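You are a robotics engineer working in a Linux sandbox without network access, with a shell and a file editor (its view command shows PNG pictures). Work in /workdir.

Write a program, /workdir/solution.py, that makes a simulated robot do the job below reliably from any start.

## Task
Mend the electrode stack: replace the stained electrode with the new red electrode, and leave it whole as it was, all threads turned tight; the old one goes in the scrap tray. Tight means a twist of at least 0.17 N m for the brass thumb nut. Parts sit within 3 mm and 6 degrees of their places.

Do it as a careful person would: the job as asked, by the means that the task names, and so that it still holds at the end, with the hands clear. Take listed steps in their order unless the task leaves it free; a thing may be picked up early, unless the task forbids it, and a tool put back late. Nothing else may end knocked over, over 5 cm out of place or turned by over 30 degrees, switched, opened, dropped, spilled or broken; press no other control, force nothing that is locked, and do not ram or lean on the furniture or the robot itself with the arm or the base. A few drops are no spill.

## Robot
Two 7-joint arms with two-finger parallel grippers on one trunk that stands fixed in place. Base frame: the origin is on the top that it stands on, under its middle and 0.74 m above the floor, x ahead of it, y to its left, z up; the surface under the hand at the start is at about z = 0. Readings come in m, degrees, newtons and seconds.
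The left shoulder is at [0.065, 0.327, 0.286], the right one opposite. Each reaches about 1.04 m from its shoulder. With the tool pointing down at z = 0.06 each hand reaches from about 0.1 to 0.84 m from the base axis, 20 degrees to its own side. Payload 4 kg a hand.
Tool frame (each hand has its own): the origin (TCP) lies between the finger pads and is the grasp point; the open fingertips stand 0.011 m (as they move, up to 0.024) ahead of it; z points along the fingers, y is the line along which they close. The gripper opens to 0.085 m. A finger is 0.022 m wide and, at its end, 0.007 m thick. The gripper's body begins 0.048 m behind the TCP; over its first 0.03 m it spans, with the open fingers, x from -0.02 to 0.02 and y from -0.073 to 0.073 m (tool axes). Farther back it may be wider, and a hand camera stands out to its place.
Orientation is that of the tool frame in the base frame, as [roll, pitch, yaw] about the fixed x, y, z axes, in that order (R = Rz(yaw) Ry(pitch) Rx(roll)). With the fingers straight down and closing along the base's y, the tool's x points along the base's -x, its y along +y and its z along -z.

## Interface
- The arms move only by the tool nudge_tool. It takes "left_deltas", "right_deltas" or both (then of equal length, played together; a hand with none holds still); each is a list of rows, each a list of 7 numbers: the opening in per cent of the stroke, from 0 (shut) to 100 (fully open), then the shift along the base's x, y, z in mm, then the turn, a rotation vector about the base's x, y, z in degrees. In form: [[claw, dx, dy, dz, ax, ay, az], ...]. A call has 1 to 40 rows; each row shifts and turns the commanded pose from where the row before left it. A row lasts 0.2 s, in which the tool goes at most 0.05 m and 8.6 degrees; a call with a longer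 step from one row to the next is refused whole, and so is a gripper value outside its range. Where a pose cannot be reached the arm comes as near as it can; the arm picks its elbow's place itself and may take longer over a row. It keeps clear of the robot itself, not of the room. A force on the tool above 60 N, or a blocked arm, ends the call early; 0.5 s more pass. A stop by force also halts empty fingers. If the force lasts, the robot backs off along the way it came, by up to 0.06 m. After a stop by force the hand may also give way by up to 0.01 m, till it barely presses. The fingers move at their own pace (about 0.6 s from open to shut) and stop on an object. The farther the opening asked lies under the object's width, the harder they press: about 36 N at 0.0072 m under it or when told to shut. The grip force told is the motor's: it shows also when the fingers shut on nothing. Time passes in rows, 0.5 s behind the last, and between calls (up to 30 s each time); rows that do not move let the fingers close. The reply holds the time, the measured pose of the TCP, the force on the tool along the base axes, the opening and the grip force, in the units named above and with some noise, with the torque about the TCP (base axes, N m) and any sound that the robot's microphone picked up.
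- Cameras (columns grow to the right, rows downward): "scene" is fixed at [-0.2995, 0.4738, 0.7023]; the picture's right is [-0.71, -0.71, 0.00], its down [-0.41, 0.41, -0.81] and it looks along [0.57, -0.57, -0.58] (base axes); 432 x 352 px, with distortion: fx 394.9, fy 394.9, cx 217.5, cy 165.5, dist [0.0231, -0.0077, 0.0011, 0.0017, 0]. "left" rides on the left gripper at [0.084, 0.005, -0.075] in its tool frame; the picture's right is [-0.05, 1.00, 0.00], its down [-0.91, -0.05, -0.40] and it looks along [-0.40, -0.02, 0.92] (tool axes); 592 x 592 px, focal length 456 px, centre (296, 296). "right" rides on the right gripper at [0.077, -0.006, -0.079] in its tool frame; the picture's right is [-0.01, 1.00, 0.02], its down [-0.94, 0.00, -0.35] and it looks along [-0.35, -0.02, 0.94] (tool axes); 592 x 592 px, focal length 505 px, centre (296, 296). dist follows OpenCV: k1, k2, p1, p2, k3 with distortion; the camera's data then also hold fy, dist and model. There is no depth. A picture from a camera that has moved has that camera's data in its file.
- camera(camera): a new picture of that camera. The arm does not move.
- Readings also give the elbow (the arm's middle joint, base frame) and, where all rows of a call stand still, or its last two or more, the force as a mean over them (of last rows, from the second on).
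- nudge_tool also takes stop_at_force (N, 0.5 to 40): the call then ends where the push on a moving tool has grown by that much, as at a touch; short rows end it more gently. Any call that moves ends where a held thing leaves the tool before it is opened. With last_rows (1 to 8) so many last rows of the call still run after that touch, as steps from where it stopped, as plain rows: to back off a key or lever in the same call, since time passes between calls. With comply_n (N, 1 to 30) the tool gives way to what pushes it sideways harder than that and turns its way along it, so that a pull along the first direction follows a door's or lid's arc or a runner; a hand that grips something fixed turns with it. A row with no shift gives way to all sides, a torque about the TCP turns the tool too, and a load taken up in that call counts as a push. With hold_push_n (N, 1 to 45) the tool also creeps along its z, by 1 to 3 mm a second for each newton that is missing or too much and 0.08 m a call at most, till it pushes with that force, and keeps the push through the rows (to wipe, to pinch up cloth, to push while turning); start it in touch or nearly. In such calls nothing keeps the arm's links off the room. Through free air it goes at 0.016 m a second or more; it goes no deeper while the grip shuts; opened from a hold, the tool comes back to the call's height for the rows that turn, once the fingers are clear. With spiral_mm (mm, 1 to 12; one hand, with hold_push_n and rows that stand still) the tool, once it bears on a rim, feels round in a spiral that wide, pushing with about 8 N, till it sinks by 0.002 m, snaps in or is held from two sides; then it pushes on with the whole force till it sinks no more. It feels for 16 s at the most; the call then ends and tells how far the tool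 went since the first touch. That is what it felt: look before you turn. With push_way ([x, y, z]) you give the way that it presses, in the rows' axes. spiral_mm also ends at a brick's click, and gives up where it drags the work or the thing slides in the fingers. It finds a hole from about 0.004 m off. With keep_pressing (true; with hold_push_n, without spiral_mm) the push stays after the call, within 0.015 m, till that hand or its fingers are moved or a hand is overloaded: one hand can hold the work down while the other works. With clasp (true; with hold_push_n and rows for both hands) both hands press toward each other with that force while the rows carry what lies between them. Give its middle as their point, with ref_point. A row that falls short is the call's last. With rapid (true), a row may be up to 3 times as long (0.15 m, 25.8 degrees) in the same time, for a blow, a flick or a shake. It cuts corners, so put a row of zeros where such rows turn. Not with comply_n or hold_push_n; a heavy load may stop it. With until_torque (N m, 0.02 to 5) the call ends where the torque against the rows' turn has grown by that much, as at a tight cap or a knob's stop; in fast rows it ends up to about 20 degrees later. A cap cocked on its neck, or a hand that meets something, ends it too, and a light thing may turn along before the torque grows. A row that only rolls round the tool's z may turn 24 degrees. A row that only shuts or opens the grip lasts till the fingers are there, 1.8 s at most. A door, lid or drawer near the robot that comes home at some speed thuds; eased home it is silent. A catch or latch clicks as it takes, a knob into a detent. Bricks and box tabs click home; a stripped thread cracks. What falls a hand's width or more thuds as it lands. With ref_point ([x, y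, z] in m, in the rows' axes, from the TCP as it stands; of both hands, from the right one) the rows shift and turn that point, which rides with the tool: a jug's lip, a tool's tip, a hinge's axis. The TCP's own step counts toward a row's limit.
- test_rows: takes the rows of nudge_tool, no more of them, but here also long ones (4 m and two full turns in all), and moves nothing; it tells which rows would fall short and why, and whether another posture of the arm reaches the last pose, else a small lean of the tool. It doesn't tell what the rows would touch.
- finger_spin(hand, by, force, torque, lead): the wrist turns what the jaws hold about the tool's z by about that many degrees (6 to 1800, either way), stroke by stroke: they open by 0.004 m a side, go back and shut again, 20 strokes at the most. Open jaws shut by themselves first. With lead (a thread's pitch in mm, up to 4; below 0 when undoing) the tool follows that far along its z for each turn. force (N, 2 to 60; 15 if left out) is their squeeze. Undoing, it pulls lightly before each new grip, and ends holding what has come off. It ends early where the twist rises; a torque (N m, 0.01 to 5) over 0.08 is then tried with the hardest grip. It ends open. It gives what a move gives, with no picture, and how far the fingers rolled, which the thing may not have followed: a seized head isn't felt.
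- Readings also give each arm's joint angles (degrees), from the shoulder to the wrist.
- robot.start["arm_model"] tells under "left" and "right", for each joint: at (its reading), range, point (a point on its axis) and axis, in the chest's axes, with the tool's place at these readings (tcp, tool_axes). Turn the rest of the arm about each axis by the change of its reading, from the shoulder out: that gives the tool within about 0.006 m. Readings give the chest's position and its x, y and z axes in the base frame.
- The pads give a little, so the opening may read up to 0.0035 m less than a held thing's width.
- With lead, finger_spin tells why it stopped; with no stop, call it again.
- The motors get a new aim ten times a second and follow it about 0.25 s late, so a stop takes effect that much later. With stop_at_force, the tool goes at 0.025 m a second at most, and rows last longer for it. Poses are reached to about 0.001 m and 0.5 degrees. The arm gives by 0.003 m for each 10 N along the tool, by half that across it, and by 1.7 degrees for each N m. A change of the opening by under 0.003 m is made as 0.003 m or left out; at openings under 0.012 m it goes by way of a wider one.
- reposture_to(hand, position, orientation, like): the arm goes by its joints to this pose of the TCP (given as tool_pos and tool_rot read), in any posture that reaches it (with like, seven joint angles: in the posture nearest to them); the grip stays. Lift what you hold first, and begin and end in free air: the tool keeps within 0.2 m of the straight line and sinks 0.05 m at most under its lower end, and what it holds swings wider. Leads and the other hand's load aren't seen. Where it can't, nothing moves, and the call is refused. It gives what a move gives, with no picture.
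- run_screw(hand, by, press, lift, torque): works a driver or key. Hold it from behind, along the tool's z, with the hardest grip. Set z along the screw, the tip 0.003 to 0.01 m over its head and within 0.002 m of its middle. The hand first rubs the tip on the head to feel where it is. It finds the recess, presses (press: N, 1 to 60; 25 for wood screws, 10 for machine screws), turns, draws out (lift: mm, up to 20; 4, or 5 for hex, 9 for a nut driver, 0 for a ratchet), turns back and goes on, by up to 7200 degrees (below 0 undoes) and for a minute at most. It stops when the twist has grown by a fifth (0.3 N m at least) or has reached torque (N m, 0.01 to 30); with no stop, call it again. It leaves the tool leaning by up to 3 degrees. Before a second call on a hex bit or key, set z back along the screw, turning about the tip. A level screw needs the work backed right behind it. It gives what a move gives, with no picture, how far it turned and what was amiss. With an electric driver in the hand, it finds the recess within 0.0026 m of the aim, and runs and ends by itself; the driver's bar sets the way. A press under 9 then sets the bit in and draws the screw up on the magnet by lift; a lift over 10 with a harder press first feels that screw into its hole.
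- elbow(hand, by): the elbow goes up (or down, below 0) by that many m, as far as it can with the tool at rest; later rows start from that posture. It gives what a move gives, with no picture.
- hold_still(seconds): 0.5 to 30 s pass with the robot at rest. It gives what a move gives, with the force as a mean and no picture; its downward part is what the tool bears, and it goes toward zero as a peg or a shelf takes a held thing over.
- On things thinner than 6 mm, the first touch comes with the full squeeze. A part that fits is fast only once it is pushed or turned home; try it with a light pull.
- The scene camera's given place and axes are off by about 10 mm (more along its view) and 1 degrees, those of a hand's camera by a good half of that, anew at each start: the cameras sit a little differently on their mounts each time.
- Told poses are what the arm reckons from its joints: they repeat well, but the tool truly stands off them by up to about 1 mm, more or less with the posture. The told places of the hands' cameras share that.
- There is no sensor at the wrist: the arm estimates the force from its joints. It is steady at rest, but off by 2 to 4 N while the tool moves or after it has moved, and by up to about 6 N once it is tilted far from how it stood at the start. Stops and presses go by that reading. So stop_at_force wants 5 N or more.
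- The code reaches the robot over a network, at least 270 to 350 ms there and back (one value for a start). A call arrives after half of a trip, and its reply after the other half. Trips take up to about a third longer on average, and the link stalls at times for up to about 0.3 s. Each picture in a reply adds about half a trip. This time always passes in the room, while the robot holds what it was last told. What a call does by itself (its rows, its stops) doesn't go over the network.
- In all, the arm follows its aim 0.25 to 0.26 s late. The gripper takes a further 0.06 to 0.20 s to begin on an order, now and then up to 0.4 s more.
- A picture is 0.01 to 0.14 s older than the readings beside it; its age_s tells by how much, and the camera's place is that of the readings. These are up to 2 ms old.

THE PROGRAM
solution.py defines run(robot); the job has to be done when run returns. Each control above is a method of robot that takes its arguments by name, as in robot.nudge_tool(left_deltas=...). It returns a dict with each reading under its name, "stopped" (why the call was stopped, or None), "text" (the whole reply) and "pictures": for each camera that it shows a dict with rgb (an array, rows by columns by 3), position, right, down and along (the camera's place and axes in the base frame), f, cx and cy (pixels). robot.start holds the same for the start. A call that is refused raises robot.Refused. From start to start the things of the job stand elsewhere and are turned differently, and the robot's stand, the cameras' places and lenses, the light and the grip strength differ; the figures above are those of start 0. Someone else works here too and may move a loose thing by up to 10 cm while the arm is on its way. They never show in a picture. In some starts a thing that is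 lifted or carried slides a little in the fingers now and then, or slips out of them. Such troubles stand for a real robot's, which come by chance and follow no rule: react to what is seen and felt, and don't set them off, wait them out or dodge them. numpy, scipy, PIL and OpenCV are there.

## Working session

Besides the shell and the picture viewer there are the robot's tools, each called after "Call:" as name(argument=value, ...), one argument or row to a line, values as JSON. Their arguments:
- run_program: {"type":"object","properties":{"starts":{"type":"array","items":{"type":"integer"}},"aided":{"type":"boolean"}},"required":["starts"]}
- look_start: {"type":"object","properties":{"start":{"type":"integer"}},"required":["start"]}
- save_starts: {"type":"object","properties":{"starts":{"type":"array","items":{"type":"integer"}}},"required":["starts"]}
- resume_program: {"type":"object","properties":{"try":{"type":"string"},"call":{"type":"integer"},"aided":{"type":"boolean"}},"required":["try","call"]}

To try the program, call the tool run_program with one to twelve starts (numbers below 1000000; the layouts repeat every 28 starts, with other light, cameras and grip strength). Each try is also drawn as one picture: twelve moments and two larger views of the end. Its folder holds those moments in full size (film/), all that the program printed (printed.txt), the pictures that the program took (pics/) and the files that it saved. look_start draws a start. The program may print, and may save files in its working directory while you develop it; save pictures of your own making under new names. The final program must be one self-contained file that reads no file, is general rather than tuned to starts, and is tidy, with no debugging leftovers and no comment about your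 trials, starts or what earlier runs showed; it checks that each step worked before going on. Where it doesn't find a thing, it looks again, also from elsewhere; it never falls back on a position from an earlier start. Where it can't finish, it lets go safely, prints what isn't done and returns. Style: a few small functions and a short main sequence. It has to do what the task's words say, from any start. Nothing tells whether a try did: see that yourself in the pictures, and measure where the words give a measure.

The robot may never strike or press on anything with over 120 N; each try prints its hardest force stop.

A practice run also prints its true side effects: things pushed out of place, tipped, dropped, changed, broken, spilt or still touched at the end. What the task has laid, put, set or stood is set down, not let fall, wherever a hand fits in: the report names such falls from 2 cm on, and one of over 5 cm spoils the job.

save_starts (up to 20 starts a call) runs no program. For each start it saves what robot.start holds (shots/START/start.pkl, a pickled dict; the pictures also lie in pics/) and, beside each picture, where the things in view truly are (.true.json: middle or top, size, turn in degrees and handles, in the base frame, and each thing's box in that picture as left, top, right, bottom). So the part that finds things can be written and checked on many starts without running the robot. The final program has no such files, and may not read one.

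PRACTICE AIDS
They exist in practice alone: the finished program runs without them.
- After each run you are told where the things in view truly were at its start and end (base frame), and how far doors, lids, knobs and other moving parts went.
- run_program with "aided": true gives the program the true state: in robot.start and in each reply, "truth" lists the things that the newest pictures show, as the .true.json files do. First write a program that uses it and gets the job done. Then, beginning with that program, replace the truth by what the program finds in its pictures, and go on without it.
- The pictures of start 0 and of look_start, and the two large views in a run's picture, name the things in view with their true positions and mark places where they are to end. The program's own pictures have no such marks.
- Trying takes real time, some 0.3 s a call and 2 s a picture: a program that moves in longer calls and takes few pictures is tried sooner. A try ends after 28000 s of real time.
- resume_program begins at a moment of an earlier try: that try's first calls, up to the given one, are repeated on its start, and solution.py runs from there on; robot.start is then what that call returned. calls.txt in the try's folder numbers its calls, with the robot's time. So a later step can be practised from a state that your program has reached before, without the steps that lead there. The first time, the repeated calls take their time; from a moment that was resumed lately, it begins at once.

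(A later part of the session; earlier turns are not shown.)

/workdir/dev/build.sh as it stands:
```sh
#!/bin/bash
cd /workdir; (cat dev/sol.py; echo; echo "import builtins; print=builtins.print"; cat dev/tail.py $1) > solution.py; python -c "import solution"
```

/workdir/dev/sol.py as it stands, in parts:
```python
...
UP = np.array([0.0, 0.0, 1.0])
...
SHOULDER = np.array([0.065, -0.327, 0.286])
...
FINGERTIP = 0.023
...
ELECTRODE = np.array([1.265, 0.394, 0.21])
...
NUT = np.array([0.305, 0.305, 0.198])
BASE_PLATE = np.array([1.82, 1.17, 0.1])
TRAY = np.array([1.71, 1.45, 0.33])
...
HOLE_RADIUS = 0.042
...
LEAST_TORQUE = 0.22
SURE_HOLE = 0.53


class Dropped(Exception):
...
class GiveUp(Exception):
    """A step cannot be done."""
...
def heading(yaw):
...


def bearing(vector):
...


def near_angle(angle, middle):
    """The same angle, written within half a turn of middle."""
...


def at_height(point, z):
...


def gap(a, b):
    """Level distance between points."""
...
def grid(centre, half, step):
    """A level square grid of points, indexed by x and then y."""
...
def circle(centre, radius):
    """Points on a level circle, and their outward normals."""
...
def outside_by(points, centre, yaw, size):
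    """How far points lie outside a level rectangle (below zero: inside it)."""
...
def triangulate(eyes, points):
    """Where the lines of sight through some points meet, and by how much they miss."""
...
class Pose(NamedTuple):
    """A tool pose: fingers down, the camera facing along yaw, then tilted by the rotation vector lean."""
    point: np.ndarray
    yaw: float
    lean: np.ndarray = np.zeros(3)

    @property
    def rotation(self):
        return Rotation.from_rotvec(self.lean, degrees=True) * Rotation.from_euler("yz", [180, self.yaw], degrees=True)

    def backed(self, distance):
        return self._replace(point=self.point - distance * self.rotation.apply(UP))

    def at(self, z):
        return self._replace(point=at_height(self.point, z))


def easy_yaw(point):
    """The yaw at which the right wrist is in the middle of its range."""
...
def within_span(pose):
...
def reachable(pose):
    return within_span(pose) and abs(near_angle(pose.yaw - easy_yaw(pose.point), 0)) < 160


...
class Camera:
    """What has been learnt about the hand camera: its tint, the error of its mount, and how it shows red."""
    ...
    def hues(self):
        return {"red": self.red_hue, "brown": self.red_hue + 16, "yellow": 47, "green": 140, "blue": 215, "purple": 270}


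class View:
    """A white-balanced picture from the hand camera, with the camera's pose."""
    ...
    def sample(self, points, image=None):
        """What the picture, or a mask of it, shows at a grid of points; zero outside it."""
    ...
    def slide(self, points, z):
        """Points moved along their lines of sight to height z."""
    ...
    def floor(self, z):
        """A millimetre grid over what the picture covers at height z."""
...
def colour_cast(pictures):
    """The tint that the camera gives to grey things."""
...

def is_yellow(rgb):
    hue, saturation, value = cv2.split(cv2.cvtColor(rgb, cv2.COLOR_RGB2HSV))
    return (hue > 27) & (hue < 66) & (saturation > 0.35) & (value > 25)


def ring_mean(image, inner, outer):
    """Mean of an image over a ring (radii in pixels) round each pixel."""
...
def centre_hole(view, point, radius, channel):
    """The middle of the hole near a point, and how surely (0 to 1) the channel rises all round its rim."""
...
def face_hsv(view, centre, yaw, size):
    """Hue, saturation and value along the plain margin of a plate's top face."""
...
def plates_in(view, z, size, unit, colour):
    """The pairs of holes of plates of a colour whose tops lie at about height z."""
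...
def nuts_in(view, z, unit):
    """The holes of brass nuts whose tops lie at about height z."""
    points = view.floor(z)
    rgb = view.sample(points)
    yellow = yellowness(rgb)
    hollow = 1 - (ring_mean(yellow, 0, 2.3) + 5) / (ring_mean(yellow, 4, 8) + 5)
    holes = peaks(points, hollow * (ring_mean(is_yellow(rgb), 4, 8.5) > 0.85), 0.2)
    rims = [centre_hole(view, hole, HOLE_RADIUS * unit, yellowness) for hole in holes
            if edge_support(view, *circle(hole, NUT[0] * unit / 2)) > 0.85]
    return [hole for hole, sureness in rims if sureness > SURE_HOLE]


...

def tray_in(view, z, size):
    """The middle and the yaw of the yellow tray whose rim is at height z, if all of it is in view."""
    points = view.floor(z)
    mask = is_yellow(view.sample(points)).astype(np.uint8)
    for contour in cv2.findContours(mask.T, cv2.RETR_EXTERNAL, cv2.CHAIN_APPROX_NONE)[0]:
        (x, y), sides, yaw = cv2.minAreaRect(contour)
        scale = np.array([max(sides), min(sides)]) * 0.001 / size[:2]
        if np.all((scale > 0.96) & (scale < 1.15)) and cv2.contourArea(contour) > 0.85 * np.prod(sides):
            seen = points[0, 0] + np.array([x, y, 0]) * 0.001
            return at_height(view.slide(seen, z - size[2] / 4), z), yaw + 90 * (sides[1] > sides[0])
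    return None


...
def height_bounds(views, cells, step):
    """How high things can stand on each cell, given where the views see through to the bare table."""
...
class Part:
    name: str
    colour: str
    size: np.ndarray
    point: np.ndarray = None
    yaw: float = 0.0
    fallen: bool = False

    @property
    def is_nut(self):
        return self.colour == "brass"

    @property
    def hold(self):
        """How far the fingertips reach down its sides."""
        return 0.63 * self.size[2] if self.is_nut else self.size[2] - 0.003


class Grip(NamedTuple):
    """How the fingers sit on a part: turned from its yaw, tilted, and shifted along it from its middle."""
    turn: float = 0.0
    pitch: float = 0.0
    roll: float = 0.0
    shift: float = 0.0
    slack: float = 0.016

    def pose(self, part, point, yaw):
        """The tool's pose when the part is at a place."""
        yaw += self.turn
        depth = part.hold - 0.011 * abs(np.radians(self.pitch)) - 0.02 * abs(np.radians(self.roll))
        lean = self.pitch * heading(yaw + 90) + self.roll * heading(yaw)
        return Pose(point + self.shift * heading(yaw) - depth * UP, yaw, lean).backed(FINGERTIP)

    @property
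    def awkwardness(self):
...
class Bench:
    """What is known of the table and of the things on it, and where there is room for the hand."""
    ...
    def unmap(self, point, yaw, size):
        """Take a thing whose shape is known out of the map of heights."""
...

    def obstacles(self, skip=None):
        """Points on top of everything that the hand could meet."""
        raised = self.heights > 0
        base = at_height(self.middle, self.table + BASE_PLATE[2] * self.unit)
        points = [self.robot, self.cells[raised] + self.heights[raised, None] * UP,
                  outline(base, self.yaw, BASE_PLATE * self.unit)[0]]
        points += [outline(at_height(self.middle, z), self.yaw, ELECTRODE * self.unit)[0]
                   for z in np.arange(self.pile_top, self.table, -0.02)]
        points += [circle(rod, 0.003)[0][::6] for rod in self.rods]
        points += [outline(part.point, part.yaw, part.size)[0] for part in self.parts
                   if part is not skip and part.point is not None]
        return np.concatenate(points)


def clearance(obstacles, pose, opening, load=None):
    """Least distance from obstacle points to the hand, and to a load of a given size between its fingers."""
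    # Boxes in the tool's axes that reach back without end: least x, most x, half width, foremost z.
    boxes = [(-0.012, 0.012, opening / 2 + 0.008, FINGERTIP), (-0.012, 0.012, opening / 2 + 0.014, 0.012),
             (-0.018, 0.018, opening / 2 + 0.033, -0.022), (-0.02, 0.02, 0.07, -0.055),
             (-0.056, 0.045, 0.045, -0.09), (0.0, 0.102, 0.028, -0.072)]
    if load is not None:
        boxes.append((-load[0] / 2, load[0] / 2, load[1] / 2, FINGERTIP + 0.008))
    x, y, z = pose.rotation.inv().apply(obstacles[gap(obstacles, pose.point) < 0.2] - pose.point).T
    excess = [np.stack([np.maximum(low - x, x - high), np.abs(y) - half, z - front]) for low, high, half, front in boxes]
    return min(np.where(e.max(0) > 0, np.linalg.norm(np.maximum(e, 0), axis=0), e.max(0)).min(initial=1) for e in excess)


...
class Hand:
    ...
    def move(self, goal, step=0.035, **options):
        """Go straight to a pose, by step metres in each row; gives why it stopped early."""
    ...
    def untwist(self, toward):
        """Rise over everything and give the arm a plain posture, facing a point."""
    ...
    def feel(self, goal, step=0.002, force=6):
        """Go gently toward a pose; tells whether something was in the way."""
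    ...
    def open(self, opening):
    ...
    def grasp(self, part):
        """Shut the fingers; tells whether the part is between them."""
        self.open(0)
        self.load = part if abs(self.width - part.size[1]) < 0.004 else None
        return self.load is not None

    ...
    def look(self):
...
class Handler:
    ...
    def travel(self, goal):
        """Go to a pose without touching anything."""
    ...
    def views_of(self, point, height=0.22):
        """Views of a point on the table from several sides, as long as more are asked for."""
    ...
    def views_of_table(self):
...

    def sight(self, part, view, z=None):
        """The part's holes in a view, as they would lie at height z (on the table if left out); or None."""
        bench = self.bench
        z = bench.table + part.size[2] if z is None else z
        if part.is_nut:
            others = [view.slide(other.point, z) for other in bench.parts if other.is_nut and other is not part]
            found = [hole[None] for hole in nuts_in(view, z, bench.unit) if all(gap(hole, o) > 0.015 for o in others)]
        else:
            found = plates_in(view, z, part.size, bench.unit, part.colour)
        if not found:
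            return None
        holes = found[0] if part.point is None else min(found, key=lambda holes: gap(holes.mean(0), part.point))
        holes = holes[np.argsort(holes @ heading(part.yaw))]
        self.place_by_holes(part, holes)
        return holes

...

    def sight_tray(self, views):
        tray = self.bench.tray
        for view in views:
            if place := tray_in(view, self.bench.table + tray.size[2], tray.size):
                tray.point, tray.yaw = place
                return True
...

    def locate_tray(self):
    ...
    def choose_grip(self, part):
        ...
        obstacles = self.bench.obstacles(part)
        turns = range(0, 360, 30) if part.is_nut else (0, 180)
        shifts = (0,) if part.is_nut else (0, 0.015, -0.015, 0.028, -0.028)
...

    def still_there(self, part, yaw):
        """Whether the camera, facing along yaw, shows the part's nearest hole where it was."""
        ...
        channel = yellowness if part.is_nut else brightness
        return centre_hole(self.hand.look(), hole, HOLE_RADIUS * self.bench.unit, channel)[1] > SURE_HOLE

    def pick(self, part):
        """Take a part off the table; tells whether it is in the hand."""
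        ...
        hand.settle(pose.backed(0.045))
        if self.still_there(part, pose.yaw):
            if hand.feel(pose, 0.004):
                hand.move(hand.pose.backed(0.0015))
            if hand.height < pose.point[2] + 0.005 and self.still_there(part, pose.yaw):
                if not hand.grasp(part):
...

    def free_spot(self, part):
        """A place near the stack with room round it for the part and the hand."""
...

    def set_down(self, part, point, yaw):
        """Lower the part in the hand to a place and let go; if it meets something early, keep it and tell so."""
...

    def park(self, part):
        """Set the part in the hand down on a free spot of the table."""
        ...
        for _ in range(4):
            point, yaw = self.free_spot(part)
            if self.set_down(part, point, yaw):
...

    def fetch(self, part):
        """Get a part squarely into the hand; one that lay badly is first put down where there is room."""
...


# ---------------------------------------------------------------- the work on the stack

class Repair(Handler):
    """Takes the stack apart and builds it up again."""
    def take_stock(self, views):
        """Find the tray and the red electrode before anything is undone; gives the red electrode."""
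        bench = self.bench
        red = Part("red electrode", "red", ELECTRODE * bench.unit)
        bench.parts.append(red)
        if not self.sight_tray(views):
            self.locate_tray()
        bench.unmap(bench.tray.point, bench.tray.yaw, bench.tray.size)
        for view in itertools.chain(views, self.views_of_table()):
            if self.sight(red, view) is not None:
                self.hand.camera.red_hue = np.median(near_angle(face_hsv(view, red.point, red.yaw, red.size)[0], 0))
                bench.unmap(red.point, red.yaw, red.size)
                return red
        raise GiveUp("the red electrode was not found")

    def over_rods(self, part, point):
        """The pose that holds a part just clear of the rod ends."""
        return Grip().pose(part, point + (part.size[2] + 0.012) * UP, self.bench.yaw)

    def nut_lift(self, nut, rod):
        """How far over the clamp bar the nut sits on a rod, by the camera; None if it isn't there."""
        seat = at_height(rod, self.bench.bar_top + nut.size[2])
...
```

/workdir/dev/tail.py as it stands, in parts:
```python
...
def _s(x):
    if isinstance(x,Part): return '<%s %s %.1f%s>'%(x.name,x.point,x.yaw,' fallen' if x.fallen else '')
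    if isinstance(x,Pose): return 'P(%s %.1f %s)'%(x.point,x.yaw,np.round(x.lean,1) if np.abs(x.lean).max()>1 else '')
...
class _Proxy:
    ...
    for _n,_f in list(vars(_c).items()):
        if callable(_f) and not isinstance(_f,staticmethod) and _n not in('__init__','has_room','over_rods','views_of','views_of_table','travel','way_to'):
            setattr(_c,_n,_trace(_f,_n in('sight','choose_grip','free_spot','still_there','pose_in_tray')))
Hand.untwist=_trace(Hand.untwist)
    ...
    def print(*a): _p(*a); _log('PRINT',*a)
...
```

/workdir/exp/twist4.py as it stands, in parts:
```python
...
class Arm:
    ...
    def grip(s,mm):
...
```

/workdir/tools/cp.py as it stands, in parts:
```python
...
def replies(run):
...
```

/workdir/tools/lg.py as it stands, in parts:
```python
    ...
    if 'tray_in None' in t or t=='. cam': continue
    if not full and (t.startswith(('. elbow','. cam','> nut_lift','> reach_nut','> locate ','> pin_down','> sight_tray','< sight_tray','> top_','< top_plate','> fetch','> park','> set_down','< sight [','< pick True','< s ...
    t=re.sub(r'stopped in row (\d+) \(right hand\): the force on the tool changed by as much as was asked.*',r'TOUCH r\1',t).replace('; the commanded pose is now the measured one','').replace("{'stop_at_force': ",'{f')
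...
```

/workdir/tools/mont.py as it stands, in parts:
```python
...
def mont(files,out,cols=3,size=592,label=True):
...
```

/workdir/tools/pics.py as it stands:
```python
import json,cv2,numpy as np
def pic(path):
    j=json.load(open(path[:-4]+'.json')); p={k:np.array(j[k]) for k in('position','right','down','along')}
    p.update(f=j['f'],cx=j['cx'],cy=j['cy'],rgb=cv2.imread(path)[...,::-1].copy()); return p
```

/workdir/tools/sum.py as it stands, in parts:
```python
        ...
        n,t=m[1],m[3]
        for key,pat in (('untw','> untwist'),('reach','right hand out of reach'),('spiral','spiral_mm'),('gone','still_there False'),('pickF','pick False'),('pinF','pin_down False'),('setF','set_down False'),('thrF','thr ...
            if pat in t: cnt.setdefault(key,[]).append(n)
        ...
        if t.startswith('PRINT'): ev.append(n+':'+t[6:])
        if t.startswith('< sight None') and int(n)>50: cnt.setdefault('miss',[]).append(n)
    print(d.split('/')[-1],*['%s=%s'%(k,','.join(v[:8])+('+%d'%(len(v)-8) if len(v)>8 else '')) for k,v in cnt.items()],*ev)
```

View /workdir/out/m.png

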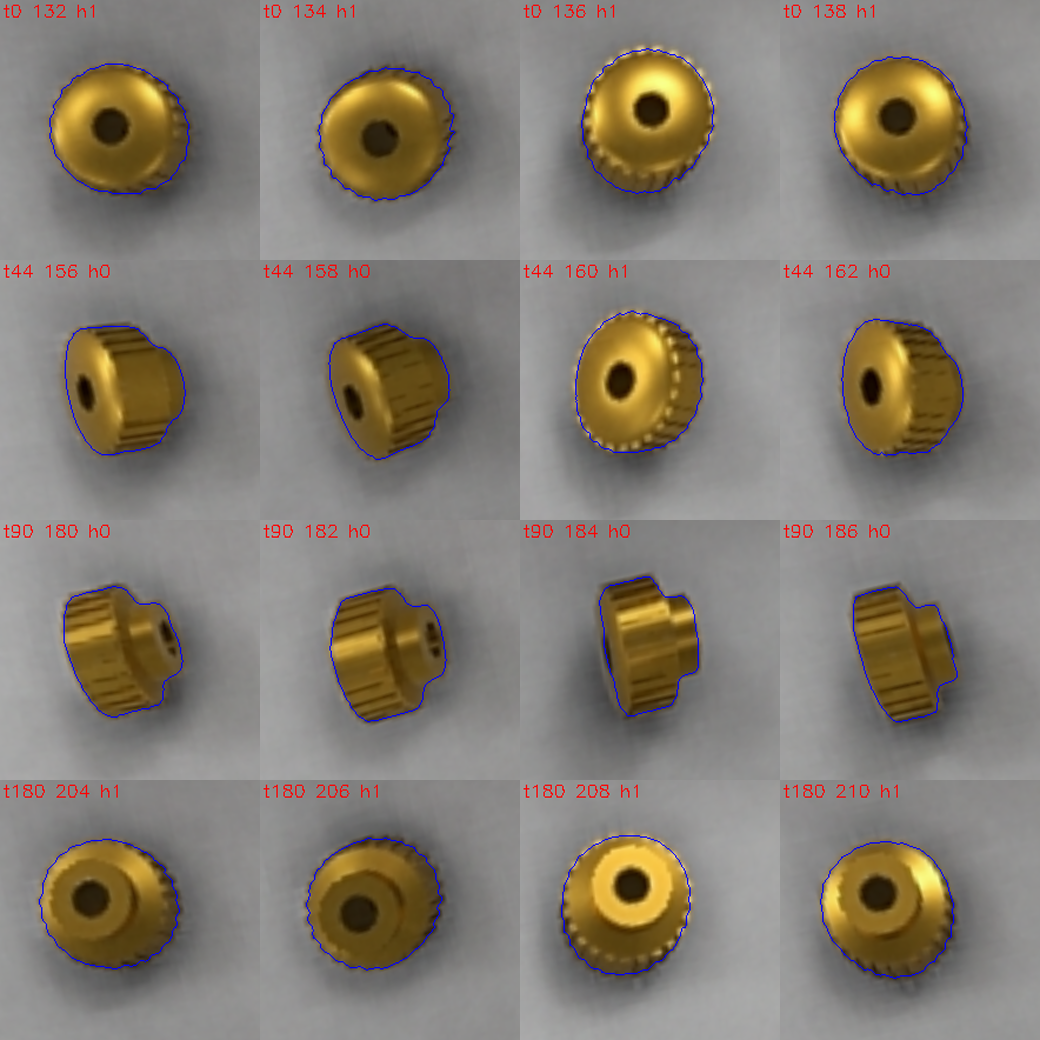

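```bash
cd /workdir && cp dev/sol.py dev/sol_v2.py && python - <<'E'
s=open('dev/sol.py').read()
def rep(a,b,n=1):
    global s
    assert s.count(a)>=1,a
    if n==1: assert s.count(a)==1,(a,s.count(a))
    s=s.replace(a,b)
rep('''BASE_PLATE = np''','''NUT_PROFILE = [(0.099, 0.06), (0.078, 0.15), (-0.022, 0.15), (-0.099, 0.092)]
BASE_PLATE = np''')
rep('''def is_yellow(rgb):
    hue, saturation, value = cv2.split(cv2.cvtColor(rgb, cv2.COLOR_RGB2HSV))
    return (hue > 27) & (hue < 66) & (saturation > 0.35) & (value > 25)
''','''def has_hue(rgb, wanted):
    hue, saturation, value = cv2.split(cv2.cvtColor(rgb, cv2.COLOR_RGB2HSV))
    return (np.abs(near_angle(hue - wanted, 0)) < 20) & (saturation > 0.35) & (value > 25)
''')
rep('''SURE_HOLE = 0.53
''','''SURE_HOLE = 0.53
YELLOW_HUE = 47
''')
rep('''        return {"red": self.red_hue, "brown": self.red_hue + 16, "yellow": 47, "green": 140, "blue": 215, "purple": 270}
''','''        return {"red": self.red_hue, "brown": self.red_hue + 16, "yellow": YELLOW_HUE,
                "green": 140, "blue": 215, "purple": 270}
''')
rep("ring_mean(is_yellow(rgb), 4, 8.5)","ring_mean(has_hue(rgb, YELLOW_HUE), 4, 8.5)")
rep('''def tray_in(view, z, size):
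    """The middle and the yaw of the yellow tray whose rim is at height z, if all of it is in view."""
    points = view.floor(z)
    mask = is_yellow(view.sample(points)).astype(np.uint8)
    for contour in cv2.findContours(mask.T, cv2.RETR_EXTERNAL, cv2.CHAIN_APPROX_NONE)[0]:
        (x, y), sides, yaw = cv2.minAreaRect(contour)
        scale = np.array([max(sides), min(sides)]) * 0.001 / size[:2]
        if np.all((scale > 0.96) & (scale < 1.15)) and cv2.contourArea(contour) > 0.85 * np.prod(sides):
            seen = points[0, 0] + np.array([x, y, 0]) * 0.001
            return at_height(view.slide(seen, z - size[2] / 4), z), yaw + 90 * (sides[1] > sides[0])
    return None
''','''def patches_in(view, z, hue):
    """The outlines of the patches of a hue, as they would lie at height z."""
    points = view.floor(z)
    mask = has_hue(view.sample(points), hue).astype(np.uint8)
    contours, _ = cv2.findContours(mask, cv2.RETR_EXTERNAL, cv2.CHAIN_APPROX_NONE)
    return [points[contour[:, 0, 1], contour[:, 0, 0]] for contour in contours if len(contour) > 30]


def tray_in(view, z, size):
    """The middle and the yaw of the yellow tray whose rim is at height z, if all of it is in view."""
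    for patch in patches_in(view, z, YELLOW_HUE):
        edge = patch[:, :2].astype(np.float32)
        middle, sides, yaw = cv2.minAreaRect(edge)
        scale = np.array([max(sides), min(sides)]) / size[:2]
        if np.all((scale > 0.96) & (scale < 1.15)) and cv2.contourArea(edge) > 0.85 * np.prod(sides):
            return at_height(view.slide(at_height(middle, z), z - size[2] / 4), z), yaw + 90 * (sides[1] > sides[0])
    return None


def shows_seal(view, centre, yaw, size):
    """Whether a plate's face has the black sealing ring that marks an electrode's upper side."""
    middle = view.sample(grid(centre, 0.2 * size[1], 0.0005)).max(axis=2)
    return np.percentile(middle, 20) < 0.7 * np.percentile(face_hsv(view, centre, yaw, size)[2], 30)


def fit_attitude(outlines, corners, top=None):
    """The middle, yaw and tilt (about its x) of a convex shape that fit its outlines best, and the misfit.

    Each outline comes with the place that it was seen from; top is the middle of the upper face, if known.
    """
    normals, offsets = [], []
    for (eye, edge), angle in itertools.product(outlines, range(0, 360, 15)):
        normal = np.cross(heading(angle + 90), eye - edge[np.argmax(edge @ heading(angle))])
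        normals.append(normal / np.linalg.norm(normal))
        offsets.append(normals[-1] @ eye)
    angles = list(itertools.product(range(0, 181, 15), range(0, 360, 5)))
    axes, normals = Rotation.from_euler("xz", angles, degrees=True).as_matrix(), np.array(normals)
    rest = offsets - (normals @ axes @ corners.T).max(axis=2)
    middles = rest @ np.linalg.pinv(normals).T
    if top is not None:
        middles = top - corners[:, 2].max() * axes[:, :, 2] * np.sign(axes[:, 2:, 2])
    misfits = np.std(rest - middles @ normals.T, axis=1)
    best = misfits.argmin()
    return middles[best], angles[best][1], angles[best][0], misfits[best]
''')
rep('''    yaw: float = 0.0
    fallen: bool = False
''','''    yaw: float = 0.0
    tilt: float = 0.0
    fallen: bool = False
''')
rep('''        return 0.63 * self.size[2] if self.is_nut else self.size[2] - 0.003
''','''        return 0.63 * self.size[2] if self.is_nut else self.size[2] - 0.003

    @property
    def corners(self):
        """Points that span its shape, about its middle."""
        if self.is_nut:
            return np.concatenate([circle(z * UP, radius)[0][::2] for z, radius in NUT_PROFILE]) * self.size / NUT
        return np.array(list(itertools.product((-0.5, 0.5), repeat=3))) * self.size

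    @property
    def righting(self):
        """The strokes that turn it upright: the fingertips' height, their tilt to grip it and to set it down."""
        on_end = self.size[0] / 2 - 0.003
        if self.tilt == 180:
            return [(height, Grip(pitch=-26), Grip(pitch=64)) for height in (0.0065, on_end)]
        if self.is_nut:
            return [(on_end, Grip(pitch=-26), Grip(pitch=self.tilt - 26))]
        return [(0.55 * self.size[1], Grip(), Grip(roll=42))]
''')
rep('''    def obstacles(self, skip=None):''','''    def hides(self, view, point):
        """Whether the pile or a tall thing stands in the line of sight to a point on the table."""
        ray = view.slide(point, np.linspace(self.table, self.pile_top, 20)[:, None])
        return (self.heights.flat[gap(self.cells, point).argmin()] > 0.1
                or outside_by(ray, self.middle, self.yaw, ELECTRODE * self.unit).min() < 0.003)

    def obstacles(self, skip=None):''')
rep('''    x, y, z = pose.rotation.inv().apply(obstacles[gap(obstacles, pose.point) < 0.2] - pose.point).T
''','''    nearby = obstacles[gap(obstacles, pose.backed(0.15).point) < 0.2]
    x, y, z = pose.rotation.inv().apply(nearby - pose.point).T
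''')
a=s.index("    def sight(self, part, view, z=None):"); b=s.index("    def sight_tray(self, views):")
s=s[:a]+'''    def likeliest(self, part, view, found):
        """Of some sets of points in a view, the one nearest to the part that is not another nut; or None."""
        nuts = [other.point for other in self.bench.parts if other.is_nut and other is not part]
        found = [points for points in found
                 if all(gap(points.mean(0), view.slide(nut, points[0, 2])) > 0.015 for nut in nuts)]
        return min(found, key=lambda points: gap(points.mean(0), part.point), default=None)

    def holes_of(self, part, view):
        """The part's holes in a view, as they would lie if it is flat on the table; or None."""
        bench = self.bench
        z = bench.table + part.size[2]
        if part.is_nut:
            found = [hole[None] for hole in nuts_in(view, z, bench.unit) if not bench.hides(view, hole)]
        else:
            found = plates_in(view, z, part.size, bench.unit, part.colour)
        return self.likeliest(part, view, [holes[np.argsort(holes @ heading(part.yaw))] for holes in found])

    def outline_of(self, part, view):
        """The edge of a patch of the part's colour and length in a view; or None."""
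        hue = YELLOW_HUE if part.is_nut else view.camera.hues.get(part.colour)
        patches = [] if hue is None else patches_in(view, self.bench.table + part.size[2], hue)
        return self.likeliest(part, view, [edge for edge in patches if not self.bench.hides(view, edge.mean(0))
                                           and 0.42 < gap(edge, edge.mean(0)).max() / part.size[0] < 0.7])

    def place_by_outlines(self, part, views, top=None):
        """Work out how a part lies from its outlines in several views; tells whether they fit."""
        outlines = [(view.eye, edge) for view in views if (edge := self.outline_of(part, view)) is not None]
        fits = [fit_attitude(some, part.corners, top) for some in itertools.combinations(outlines, 2 + (top is None))]
        middle, yaw, tilt, misfit = min(fits, key=lambda fit: fit[3], default=(None, 0, 0, 1))
        if misfit > 0.025 * part.size[0] or not 0 < middle[2] - self.bench.table < 0.035:
            return False
        if part.is_nut:
            part.yaw, part.tilt = yaw + 90, 0 if tilt < 25 else 180 if tilt > 125 else min(tilt, 90)
        else:
            part.yaw, part.tilt = yaw, 90 * (45 < tilt < 135)
        if part.tilt or top is None:
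            part.point, part.fallen = middle + 0.4 * part.size[2] * UP, True
        return True

    def place_by_holes(self, part, views, sightings):
        """Work out how a part lies from its holes in two views; tells whether they agree."""
        eyes = np.array([view.eye for view in views])
        holes, misses = zip(*(triangulate(eyes, np.array(pair)) for pair in zip(*sightings)))
        lift = np.array(holes)[:, 2] - self.bench.table - part.size[2]
        if gap(*eyes) < 0.04 or max(misses) > 0.0012 or not -0.005 < lift.min() < 0.022 or lift.max() > 0.05:
            return False
        part.place(holes)
        part.tilt = 0
        if part.is_nut:
            self.place_by_outlines(part, views, part.point)
        elif part.colour != "grey" and not any(shows_seal(view, part.point, part.yaw, part.size) for view in views):
            part.tilt = 180
        return True

    def pin_down(self, part):
        """Look at the part from several sides till it is clear how it lies; tells whether that worked."""
        views, last = [], None
        for view in self.views_of(part.point):
            views.append(view)
            if (holes := self.holes_of(part, view)) is not None:
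                part.place(holes)
                if last and self.place_by_holes(part, *zip(last, (view, holes))):
                    return True
                last = view, holes
        return self.place_by_outlines(part, views)

    def glimpse(self, part, view):
        """Note roughly where a view shows the part; tells whether it does."""
        if (holes := self.holes_of(part, view)) is not None:
            part.place(holes)
        elif (edge := self.outline_of(part, view)) is not None:
            part.point = edge.mean(0)
        else:
            return False
        return True

    def locate(self, part):
        """Find a part where it was last seen, or else anywhere on the table."""
        if not self.pin_down(part):
            if not any(self.glimpse(part, view) and self.pin_down(part) for view in self.views_of_table()):
                raise GiveUp(f"the {part.name} was not found")

'''+s[b:]
rep('''    @property
    def is_nut(self):''','''    def place(self, holes):
        self.point = np.mean(holes, axis=0)
        self.yaw = bearing(holes[1] - holes[0]) if len(holes) == 2 else self.yaw

    @property
    def is_nut(self):''')
rep("turns = range(0, 360, 30) if part.is_nut else (0, 180)","turns = range(0, 360, 30) if part.is_nut and part.tilt % 180 == 0 else (0, 180)")
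rep('''        return centre_hole(self.hand.look(), hole, HOLE_RADIUS * self.bench.unit, channel)[1] > SURE_HOLE
''','''        return centre_hole(self.hand.look(), hole, HOLE_RADIUS * self.bench.unit, channel)[1] > SURE_HOLE
''')
rep('''        if self.still_there(part, pose.yaw):
''','''        if part.fallen or self.still_there(part, pose.yaw):
''')
rep("pose.point[2] + 0.005 and self.still_there(part, pose.yaw):","pose.point[2] + 0.005 and (part.fallen or self.still_there(part, pose.yaw)):")
rep('''        self.load = part if abs(self.width - part.size[1]) < 0.004 else None
''','''        widths = part.size[1:] if part.fallen or part.tilt else part.size[1]
        self.load = part if np.min(np.abs(self.width - widths)) < 0.004 else None
''')
a=s.index("    def free_spot(self, part):"); b=s.index("    def set_down(self")
s=s[:a]+'''    def free_spot(self, part, swings):
        """A place near the stack with room round it for the part and the hand, also when tilted as in swings."""
        bench, obstacles, opening = self.bench, self.bench.obstacles(part), part.size[1] + 0.016
        cells = bench.cells[::2, ::2][bench.heights[::2, ::2] == 0] + part.size[2] * UP
        cells = cells[(cells[:, 0] > 0.08) & (gap(cells, SHOULDER) > 0.28) & (gap(cells, SHOULDER) < 0.66)]
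        cost = gap(cells, bench.middle) + 0.3 * np.abs(gap(cells, SHOULDER) - 0.42)
        for spare, turn in itertools.product((0.04, 0.02), (0, 90, 45)):
            yaw = bench.yaw - turn - (0 if swings else self.grip.turn)
            for cell in cells[np.argsort(cost)]:
                level = Grip(self.grip.turn).pose(part, cell - 0.004 * UP, yaw)
                poses = (grip.pose(part, cell, yaw) for grip in (self.grip, *swings))
                if (all(reachable(pose) and clearance(obstacles, pose, opening) > 0.012 for pose in poses)
                        and clearance(obstacles, level, opening, part.size + spare) > 0.012):
                    return cell, yaw
        raise GiveUp(f"there is no room to put down the {part.name}")

'''+s[b:]
rep('''    def park(self, part):''','''    def park(self, part, swings=()):''')
rep("point, yaw = self.free_spot(part)","point, yaw = self.free_spot(part, swings)")
a=s.index("    def fetch(self, part):"); b=s.index("# ---------------------------------------------------------------- the work on the stack")
s=s[:a]+'''    def turn_upright(self, part):
        """Set the part in the hand down where there is room, and tip it over there, stroke by stroke."""
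        hand, table = self.hand, self.bench.table
        self.park(part, [Grip(), *part.righting[0][1:]])

        def pose(grip, height):
            return grip.tilted(at_height(part.point, table + height), part.yaw)

        hand.open(part.size[1] + 0.016)
        for height, first, last in part.righting:
            self.travel(pose(first, height + 0.02), part)
            if hand.feel(pose(first, height), 0.003):
                hand.move(hand.pose.at(hand.height + 0.0015))
            if hand.grasp(part):
                self.travel(pose(last, 0.07), part)
                hand.feel(pose(last, 0))
            hand.open(hand.width + 0.012 if hand.load else part.size[1] + 0.016)
            hand.move(hand.pose.backed(0.01), 0.005)
        hand.move(hand.pose.backed(0.04), 0.01)
        hand.fell_short = part.fallen = True

    def fetch(self, part):
        """Get a part upright and squarely into the hand; one that lay badly is first put down where there is room."""
        for _ in range(10):
            if not self.pick(part):
                continue
            if part.tilt:
                self.turn_upright(part)
            elif part.fallen or self.grip.awkwardness:
                self.park(part)
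            else:
                self.grip = Grip()
                return
        raise GiveUp(f"the {part.name} could not be picked up")


'''+s[b:]
rep('''    def pose(self, part, point, yaw):
        """The tool's pose when the part is at a place."""
        yaw += self.turn
        depth = part.hold - 0.011 * abs(np.radians(self.pitch)) - 0.02 * abs(np.radians(self.roll))
        lean = self.pitch * heading(yaw + 90) + self.roll * heading(yaw)
        return Pose(point + self.shift * heading(yaw) - depth * UP, yaw, lean).backed(FINGERTIP)
''','''    def tilted(self, tips, yaw):
        """The tool's pose with its fingertips at a point."""
        return Pose(tips, yaw, self.pitch * heading(yaw + 90) + self.roll * heading(yaw)).backed(FINGERTIP)

    def pose(self, part, point, yaw):
        """The tool's pose when the part is at a place."""
        depth = part.hold - 0.011 * abs(np.radians(self.pitch)) - 0.02 * abs(np.radians(self.roll))
        return self.tilted(point + self.shift * heading(yaw + self.turn) - depth * UP, yaw + self.turn)
''')
rep('''    return within_span(pose) and abs(near_angle(pose.yaw - easy_yaw(pose.point), 0)) < 160
''','''    """Whether the arm takes a pose easily; a hand that leans far has to point away from the shoulder."""
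    leeway = 160 if np.linalg.norm(pose.lean) < 45 else 45
    return within_span(pose) and abs(near_angle(pose.yaw - easy_yaw(pose.point), 0)) < leeway
''')
open('dev/sol.py','w').write(s)
E
grep -n "self.sight(\|is_yellow\|point is None\|point is not None" dev/sol.py
```

```text
523:                   if part is not skip and part.point is not None]
895:        nearby = [] if tray.point is None else self.views_of(tray.point, 0.28)
1031:            if self.sight(red, view) is not None:
```

```bash
cd /workdir && cat > tools/ed.py <<'E'
class Ed:
    def __init__(s,p='/workdir/dev/sol.py'): s.p=p; s.s=open(p).read()
    def rep(s,a,b):
        assert s.s.count(a)==1,(a,s.s.count(a)); s.s=s.s.replace(a,b)
    def between(s,a,b,new):
        i=s.s.index(a); j=s.s.index(b,i); s.s=s.s[:i]+new+s.s[j:]
    def save(s): open(s.p,'w').write(s.s)
E
python - <<'E'
import sys; sys.path.insert(0,'tools'); from ed import Ed
e=Ed()
e.between('''        hand.open(part.size[1] + 0.016)
        for height, first, last in part.righting:''','    def fetch(','''        hand.open(part.size[1] + 0.016)
        self.travel(pose(Grip(), 0.05))
        for height, first, last in part.righting:
            hand.move(pose(first, height + 0.02))
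            if hand.feel(pose(first, height), 0.003):
                hand.move(hand.pose.at(hand.height + 0.0015))
            if hand.grasp(part):
                hand.move(pose(first, 0.07), 0.015)
                hand.move(pose(last, 0.07))
                hand.feel(pose(last, 0))
            hand.open(hand.width + 0.012 if hand.load else part.size[1] + 0.016)
            hand.move(hand.pose.backed(0.01), 0.005)
        hand.move(hand.pose.backed(0.04), 0.01)
        hand.untwist(part.point)

''')
e.between('''        red = Part("red electrode"''','    def over_rods(','''        if not self.sight_tray(views):
            self.locate_tray()
        bench.unmap(bench.tray.point, bench.tray.yaw, bench.tray.size)
        red = Part("red electrode", "red", ELECTRODE * bench.unit, bench.middle)
        for view in views:
            if (holes := self.holes_of(red, view)) is not None:
                red.place(holes)
                self.hand.camera.red_hue = np.median(near_angle(face_hsv(view, red.point, red.yaw, red.size)[0], 0))
                break
        else:
            self.locate(red)
        bench.unmap(red.point, red.yaw, red.size)
        bench.parts.append(red)
        return red

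''')
e.save()
t=Ed('dev/tail.py')
t.rep("'travel','way_to')","'travel','way_to','likeliest','outline_of','place_by_holes')")
t.rep("_n in('sight',","_n in('holes_of','glimpse','place_by_outlines',")
t.rep("' fallen' if x.fallen else '')","' fallen'*x.fallen+(' TILT%d'%x.tilt if x.tilt else ''))")
t.save()
t=Ed('tools/sum.py'); t.rep("'< sight None'","'< holes_of None'"); t.rep("('heard','heard')","('heard','heard'),('turn','> turn_upright')"); t.save()
t=Ed('tools/lg.py'); t.rep("'< sight ['","'< sight [','< holes_of [','< glimpse False'"); t.save()
E
cat > tools/old.py <<'E'
"""load(run) for runs without replies.pkl: camera, bench, handler, views by call number"""
import sys,re,glob
sys.path[:0]=['/workdir/dev','/workdir/tools']
from sol import *
from pics import pic
def nums(s): return np.array([float(x) for x in re.findall(r'-?\d+\.\d*(?:e-?\d+)?',s)])
def load(run,heights=True):
    L=[m.groups() for l in open(f'/workdir/runs/{run}/log.txt') if (m:=re.match(r'\s*(\d+)\s+([\d.]+)\s+(.*)',l))]
    L=[(int(n),t) for n,_,t in L]
    files=[f for f in sorted(glob.glob(f'/workdir/runs/{run}/pics/*_right.png'),key=lambda f:int(f.split('/')[-1].split('_')[0])) if '/000_' not in f]
    F=dict(zip([n for n,t in L if t.startswith('. cam')],files))
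    cam=Camera(); cam.cast=colour_cast([pic(f) for f in files[:6]])
    x=nums([t for n,t in L if t.startswith('< fit_mount')][-1]); cam.mount=x[:6].copy(); tops=x[6:12].reshape(2,3)
    tc=[(n,float(t.split()[-1])) for n,t in L if t.startswith('< touch')]
    V=lambda n:View(pic(F[n]),cam)
    cam.mount[3:]+=V(tc[0][0]+1).axes.T@UP*(tc[0][1]-tops[0,2])
    b=Bench(tops,tc[1][1]); views=[V(n) for n in F if n<tc[0][0]]
    if heights: b.heights=height_bounds(views,b.cells,b.CELL); b.unmap(b.middle,b.yaw,BASE_PLATE*b.unit)
    class H: camera=cam
    r=Repair(H(),b)
    try: r.take_stock(views)
    except AttributeError: print(run,'take_stock needs to move')
    return L,F,V,r
RUNS=[d.split('/')[-1] for p in ('018','030','031') for d in sorted(glob.glob(f'/workdir/runs/{p}_*'))]
E
cat > /tmp/c.py <<'E'
import sys; sys.path.insert(0,'/workdir/tools')
from old import *
import sol,time
for run in RUNS:
    L,F,V,r=load(run); b=r.bench; seen=[]; seal=[]; nutfit=[]
    for n,t in L:
        if t.startswith('< sight ['): seen.append(n)
        if t.startswith('< pin_down True') and n in F:
            name=re.search(r'<(\w[\w ]*) \[',t)[1]; x=nums(t); p,yaw=x[:3],x[3]; vs=[V(k) for k in seen[-2:]]
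            if 'electrode' in name:
                size=ELECTRODE*b.unit
                seal.append((min(np.percentile(v.sample(grid(p,.2*size[1],.0005)).max(2),20)/np.percentile(face_hsv(v,p,yaw,size)[2],30) for v in vs),name[:3]))
            if 'nut' in name:
                nut=Part('n','brass',NUT*b.unit,p)
                o=[(v.eye,e) for v in vs if (e:=r.outline_of(nut,v)) is not None]
                if len(o)==2:
                    f=fit_attitude(o,nut.corners,p); nutfit.append('%d:%.2f'%(f[2],f[3]*1000))
                else: nutfit.append('-')
    sp=[]
    for size,col,tilt in ((ELECTRODE,'blue',180),(ELECTRODE,'blue',90)):
      for turn in (0,180):
        part=Part('p',col,size*b.unit,tilt=tilt); r.grip=Grip(turn); t0=time.time()
        try: c,y=r.free_spot(part,[Grip(),*part.righting[0][1:]]); sp.append('(%.2f %.2f %d)%.0fs'%(c[0],c[1],y,time.time()-t0))
        except GiveUp: sp.append('none')
    print(run[4:],'seal %.2f %s'%max(seal),*nutfit,*sp[:2],*[s for s in sp[2:] if s=='none'])
E
python /tmp/c.py
```

```text
start0 seal 0.92 sta 0:0.40 0:0.42 none none
start1 seal 0.94 sta 0:0.56 0:0.46 none none
start14 seal 0.83 sta none none
start15 seal 0.93 sta 0:0.33 0:0.41 none none
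start16 seal 0.82 sta 0:0.28 0:0.32 (0.24 0.21 -104)0s none
start17 seal 0.85 sta 0:0.47 0:0.47 0:0.49 none noneTraceback (most recent call last):
  File "/tmp/c.py", line 25, in <module>
    print(run[4:],'seal %.2f %s'%max(seal),*nutfit,*sp[:2],*[s for s in sp[2:] if s=='none'])
                                 ~~~^^^^^^
ValueError: max() iterable argument is empty
```

```bash
cd /workdir && cat > /tmp/c.py <<'E'
import sys,pickle; sys.path.insert(0,'/workdir/tools')
from old import *
from mont import mont
B={}; seal={}; nutfit=[]
for run in RUNS:
    L,F,V,r=load(run); b=r.bench; seen=[]; B[run]=b; b.parked=[]
    for n,t in L:
        if t.startswith('< sight ['): seen.append(n)
        if t.startswith('> set_down') and len(b.parked)<6:
            x=nums(t.split('>')[2]); nut='nut' in t; b.parked.append(Part('p','brass' if nut else 'blue',(NUT if nut else ELECTRODE)*b.unit,x[:3],x[3]))
        if t.startswith('< pin_down True') and n in F:
            name=re.search(r'<(\w[\w ]*) \[',t)[1]; x=nums(t); p,yaw=x[:3],x[3]; vs=[V(k) for k in seen[-2:]]
            if 'electrode' in name or 'bar' in name:
                size=ELECTRODE*b.unit
                seal.setdefault(name[:3],[]).append([min(np.percentile(v.sample(grid(p,.16*size[1],.0005)).max(2),q)/np.percentile(face_hsv(v,p,yaw,size)[2],30) for v in vs) for q in (10,20,30)])
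            if 'nut' in name:
                nut=Part('n','brass',NUT*b.unit,p)
                o=[(v.eye,e) for v in vs if (e:=r.outline_of(nut,v)) is not None]
                if len(o)==2:
                    f=fit_attitude(o,nut.corners,p); nutfit.append('%d:%.1f'%(f[2],f[3]*1000)+(run if f[2] else ''))
                else: nutfit.append('-'+run)
for k,v in seal.items(): print(k,len(v),np.min(v,0).round(2),np.max(v,0).round(2))
print(*nutfit)
pickle.dump(B,open('out/benches.pkl','wb'))
ims=[]
for run,b in list(B.items())[::3]:
    im=cv2.applyColorMap((b.heights/.28*255).astype(np.uint8),cv2.COLORMAP_VIRIDIS); im=cv2.resize(im,None,fx=3,fy=3,interpolation=0)
    h=b.heights; b.heights=h*0; b.parts+=b.parked
    for p in b.obstacles(): cv2.circle(im,tuple(int(v) for v in ((p-b.cells[0,0])[1::-1]/.008*3)),1,(0,0,255),-1)
    c=tuple(int(v) for v in ((SHOULDER-b.cells[0,0])[1::-1]/.008*3))
    for R in (.52,.66): cv2.circle(im,c,int(R/.008*3),(255,255,255),1)
    ims.append(im[::-1,::-1].copy())
mont(ims[:8],'out/m.png',4,330)
E
python /tmp/c.py
```

```text
sta 30 [0.23 0.4  0.8 ] [0.75 1.02 1.22]
red 40 [0.09 0.11 0.13] [0.3  0.34 0.43]
yel 38 [0.13 0.14 0.14] [0.22 0.25 0.33]
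pur 31 [0.18 0.2  0.21] [0.28 0.31 0.39]
blu 31 [0.16 0.18 0.19] [0.29 0.32 0.39]
cla 30 [0.95 0.95 0.96] [1.09 1.1  1.1 ]
0:0.4 0:0.4 0:0.6 0:0.5 0:0.3 0:0.4 0:0.3 0:0.3 0:0.5 0:0.5 0:0.5 0:0.3 0:0.4 0:0.4 0:0.4 0:0.3 0:0.3 0:0.4 0:0.3 0:0.3 0:0.3 0:0.3 0:0.3 0:0.3 0:0.5 0:0.7 0:0.6 0:0.5 0:0.3 0:0.2 0:0.3 0:0.3 0:0.3 0:0.4 0:0.6 0:0.3 0:0.3 0:0.4 0:0.3 0:0.4 0:0.3 0:0.2 0:0.3 0:0.3 0:0.3 0:0.2 0:0.3 0:0.2 0:0.3 0:0.3 0:0.4 0:0.3 0:0.3 0:0.3 0:0.4 0:0.3 180:0.5031_start53 180:0.4031_start53 -031_start53 0:0.3 0:0.3 0:0.3 0:0.3
```

View /workdir/out/m.png

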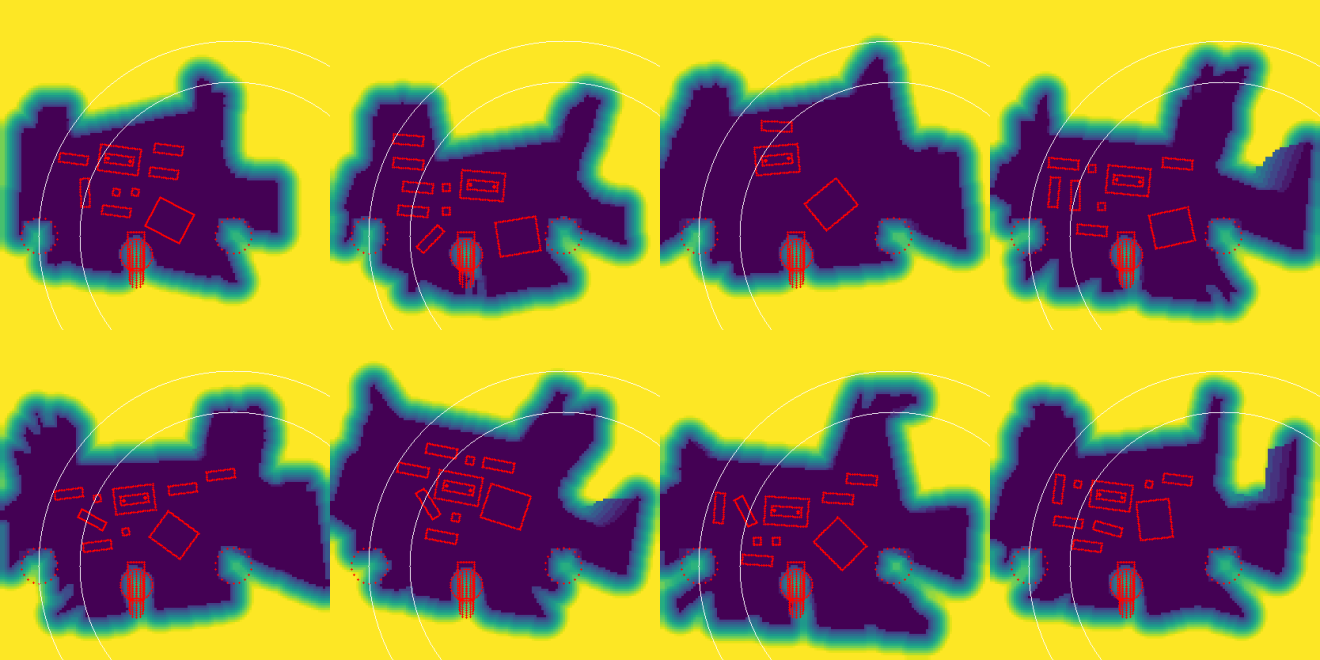

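```bash
cd /workdir && python - <<'E'
import sys; sys.path.insert(0,'tools'); from ed import Ed
e=Ed()
e.rep("grid(centre, 0.2 * size[1], 0.0005)","grid(centre, 0.16 * size[1], 0.0005)")
e.rep("np.percentile(middle, 20) < 0.7 *","np.percentile(middle, 15) < 0.65 *")
e.rep('''elif part.colour != "grey" and not any(shows_seal(view, part.point, part.yaw, part.size) for view in views):
            part.tilt = 180
''','''elif part.colour not in ("grey", "brown"):
            part.tilt = 0 if any(shows_seal(view, part.point, part.yaw, part.size) for view in views) else 180
''')
e.between('''        on_end = self.size[0] / 2 - 0.003''','class Grip(','''        back, on_end = -25 if self.is_nut else -35, self.size[0] / 2 - 0.003
        if self.tilt == 180:
            flat = 0.001 + 0.011 * np.sin(np.radians(-back))
            return [(height, Grip(pitch=back), Grip(pitch=55)) for height in (flat, on_end)]
        if self.is_nut:
            return [(on_end, Grip(pitch=back), Grip(pitch=min(back + self.tilt, 55)))]
        return [(0.55 * self.size[1], Grip(), Grip(roll=42))]


''')
e.rep("leeway = 160 if np.linalg.norm(pose.lean) < 45 else 45","leeway = 160 if np.linalg.norm(pose.lean) < 40 else 100")
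e.rep("a hand that leans far has to point away from the shoulder.","a hand that leans far has less leeway in yaw.")
e.rep("itertools.product((0.04, 0.02), (0, 90, 45))","itertools.product((0.04, 0.02), (0, 90, 30, 60, -30, 120, 150, 180))")
e.save()
E
cat > /tmp/d.py <<'E'
import sys,pickle,time; sys.path.insert(0,'/workdir/tools')
from old import *
B=pickle.load(open('out/benches.pkl','rb'))
for run,b in list(B.items()):
    b.parts+=b.parked[:5]; r=Repair(None,b); sp=[]
    for tilt,turn in ((180,0),(180,180),(90,0)):
        part=Part('p','blue',ELECTRODE*b.unit,tilt=tilt); r.grip=Grip(turn); t0=time.time()
        try: c,y=r.free_spot(part,[Grip(),*part.righting[0][1:]]); sp.append('(%.2f %.2f %d)%.0fs'%(c[0],c[1],near_angle(y-easy_yaw(c),0),time.time()-t0))
        except GiveUp: sp.append('none')
    print(run[9:],*sp)
E
python /tmp/d.py
```

```text
0 none none (0.37 -0.22 33)7s
1 (0.18 -0.59 93)3s (0.18 -0.59 93)2s (0.12 -0.60 17)5s
14 none none (0.34 -0.49 35)3s
15 none none (0.42 0.20 29)3s
16 none none (0.37 0.23 44)8s
17 none none none
20 (0.26 0.20 -64)1s (0.26 0.20 -64)1s (0.21 0.13 22)0s
22 (0.48 -0.19 -40)4s (0.48 -0.19 -40)4s (0.32 0.28 60)5s
8 none none none
9 none none none
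14 none none (0.34 -0.49 35)3s
20 none none (0.42 -0.19 -16)2s
30 none none (0.37 -0.30 32)3s
32 none none none
33 none none (0.26 0.16 28)0s
34 (0.26 0.21 -50)3s (0.26 0.21 -50)2s (0.40 0.20 -7)2s
35 none none (0.40 -0.33 6)1s
38 none none (0.40 -0.20 0)3s
39 (0.20 0.23 -50)2s (0.20 0.23 -50)1s none
40 none none none
41 none none (0.55 -0.14 80)1s
46 none none (0.39 0.24 52)2s
34 (0.26 0.21 -50)2s (0.26 0.21 -50)2s (0.40 0.20 -7)2s
35 none none (0.40 -0.33 6)1s
47 none none none
49 none none none
51 none none (0.31 0.20 38)1s
52 none none none
53 (0.47 -0.14 -43)4s (0.47 -0.14 -43)3s (0.50 -0.14 78)0s
54 none none (0.39 0.16 31)1s
55 none none none
```

```bash
cd /workdir && python - <<'E'
import sys; sys.path.insert(0,'tools')
import pickle
r=pickle.load(open('runs/032_start53/replies.pkl','rb'))
m=r['arm_model']['right']
print(type(m), m.keys() if isinstance(m,dict) else '')
for j in m['joints']: print(j)
print(m['tcp'])
E
cat > /tmp/d.py <<'E'
import sys,pickle,time; sys.path.insert(0,'/workdir/tools')
from old import *
B=pickle.load(open('out/benches.pkl','rb'))
def clr(obstacles,pose,opening):
    boxes = [(-0.012, 0.012, opening / 2 + 0.008, FINGERTIP,-.1), (-0.012, 0.012, opening / 2 + 0.014, 0.012,-.1),
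             (-0.018, 0.018, opening / 2 + 0.033, -0.022,-.1), (-0.02, 0.02, 0.07, -0.055,-.13),
             (-0.056, 0.045, 0.045, -0.09,-.36), (0.0, 0.102, 0.028, -0.072,-.14)]
    x, y, z = pose.rotation.inv().apply(obstacles[gap(obstacles, pose.backed(0.15).point) < 0.2] - pose.point).T
    return min(np.max([lo-x,x-hi,np.abs(y)-h,z-f,bk-z],axis=0).min(initial=1) for lo,hi,h,f,bk in boxes)
for run,b in list(B.items())[::2]:
    b.parts+=b.parked[:5]; ob=b.obstacles(); part=Part('p','blue',ELECTRODE*b.unit)
    cells=b.cells[::3,::3][b.heights[::3,::3]==0]; cells=cells[(cells[:,0]>.08)&(gap(cells,SHOULDER)>.26)&(gap(cells,SHOULDER)<.68)]
    cells=[c for c in cells if gap(ob,c).min()>.04]; out={}
    for off in range(-150,151,30):
        n=0
        for c in cells:
            yaw=easy_yaw(c)+off; P=[Grip(pitch=p).tilted(c+h*UP,yaw) for p,h in((55,.01),(-35,.007))]
            n+=all(within_span(p) for p in P) and all(clr(ob,p,.045)>.006 for p in P) and outside_by(ob,c,yaw,part.size).min()>.012
        out[off]=int(n)
    print(run[9:],list(out.values()))
E
python /tmp/d.py
```

```text
<class 'dict'> dict_keys(['at', 'range', 'point', 'axis', 'slides', 'tcp', 'tool_axes'])
0 [0, 0, 0, 0, 0, 0, 0, 0, 0, 0, 0]
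14 [0, 0, 0, 0, 0, 0, 0, 2, 0, 0, 0]
16 [0, 0, 0, 0, 0, 0, 0, 0, 0, 0, 0]
20 [0, 6, 2, 11, 0, 1, 0, 6, 0, 8, 0]
8 [0, 0, 0, 0, 0, 0, 0, 0, 0, 0, 0]
14 [0, 0, 0, 0, 0, 0, 0, 2, 0, 0, 0]
30 [0, 0, 0, 3, 0, 0, 0, 2, 0, 0, 0]
33 [0, 0, 0, 0, 0, 0, 0, 0, 1, 6, 0]
35 [0, 0, 0, 0, 0, 0, 0, 0, 0, 0, 0]
39 [0, 0, 0, 0, 0, 0, 0, 0, 0, 0, 0]
41 [0, 0, 0, 0, 6, 0, 0, 0, 0, 0, 0]
34 [0, 0, 0, 2, 0, 0, 0, 0, 0, 4, 0]
47 [0, 0, 0, 0, 0, 0, 0, 0, 0, 0, 0]
51 [0, 0, 0, 2, 0, 1, 0, 1, 0, 2, 0]
53 [0, 0, 0, 0, 15, 0, 0, 2, 0, 1, 0]
55 [0, 0, 0, 0, 0, 0, 0, 0, 0, 0, 0]Traceback (most recent call last):
  File "<stdin>", line 6, in <module>
KeyError: 'joints'
```

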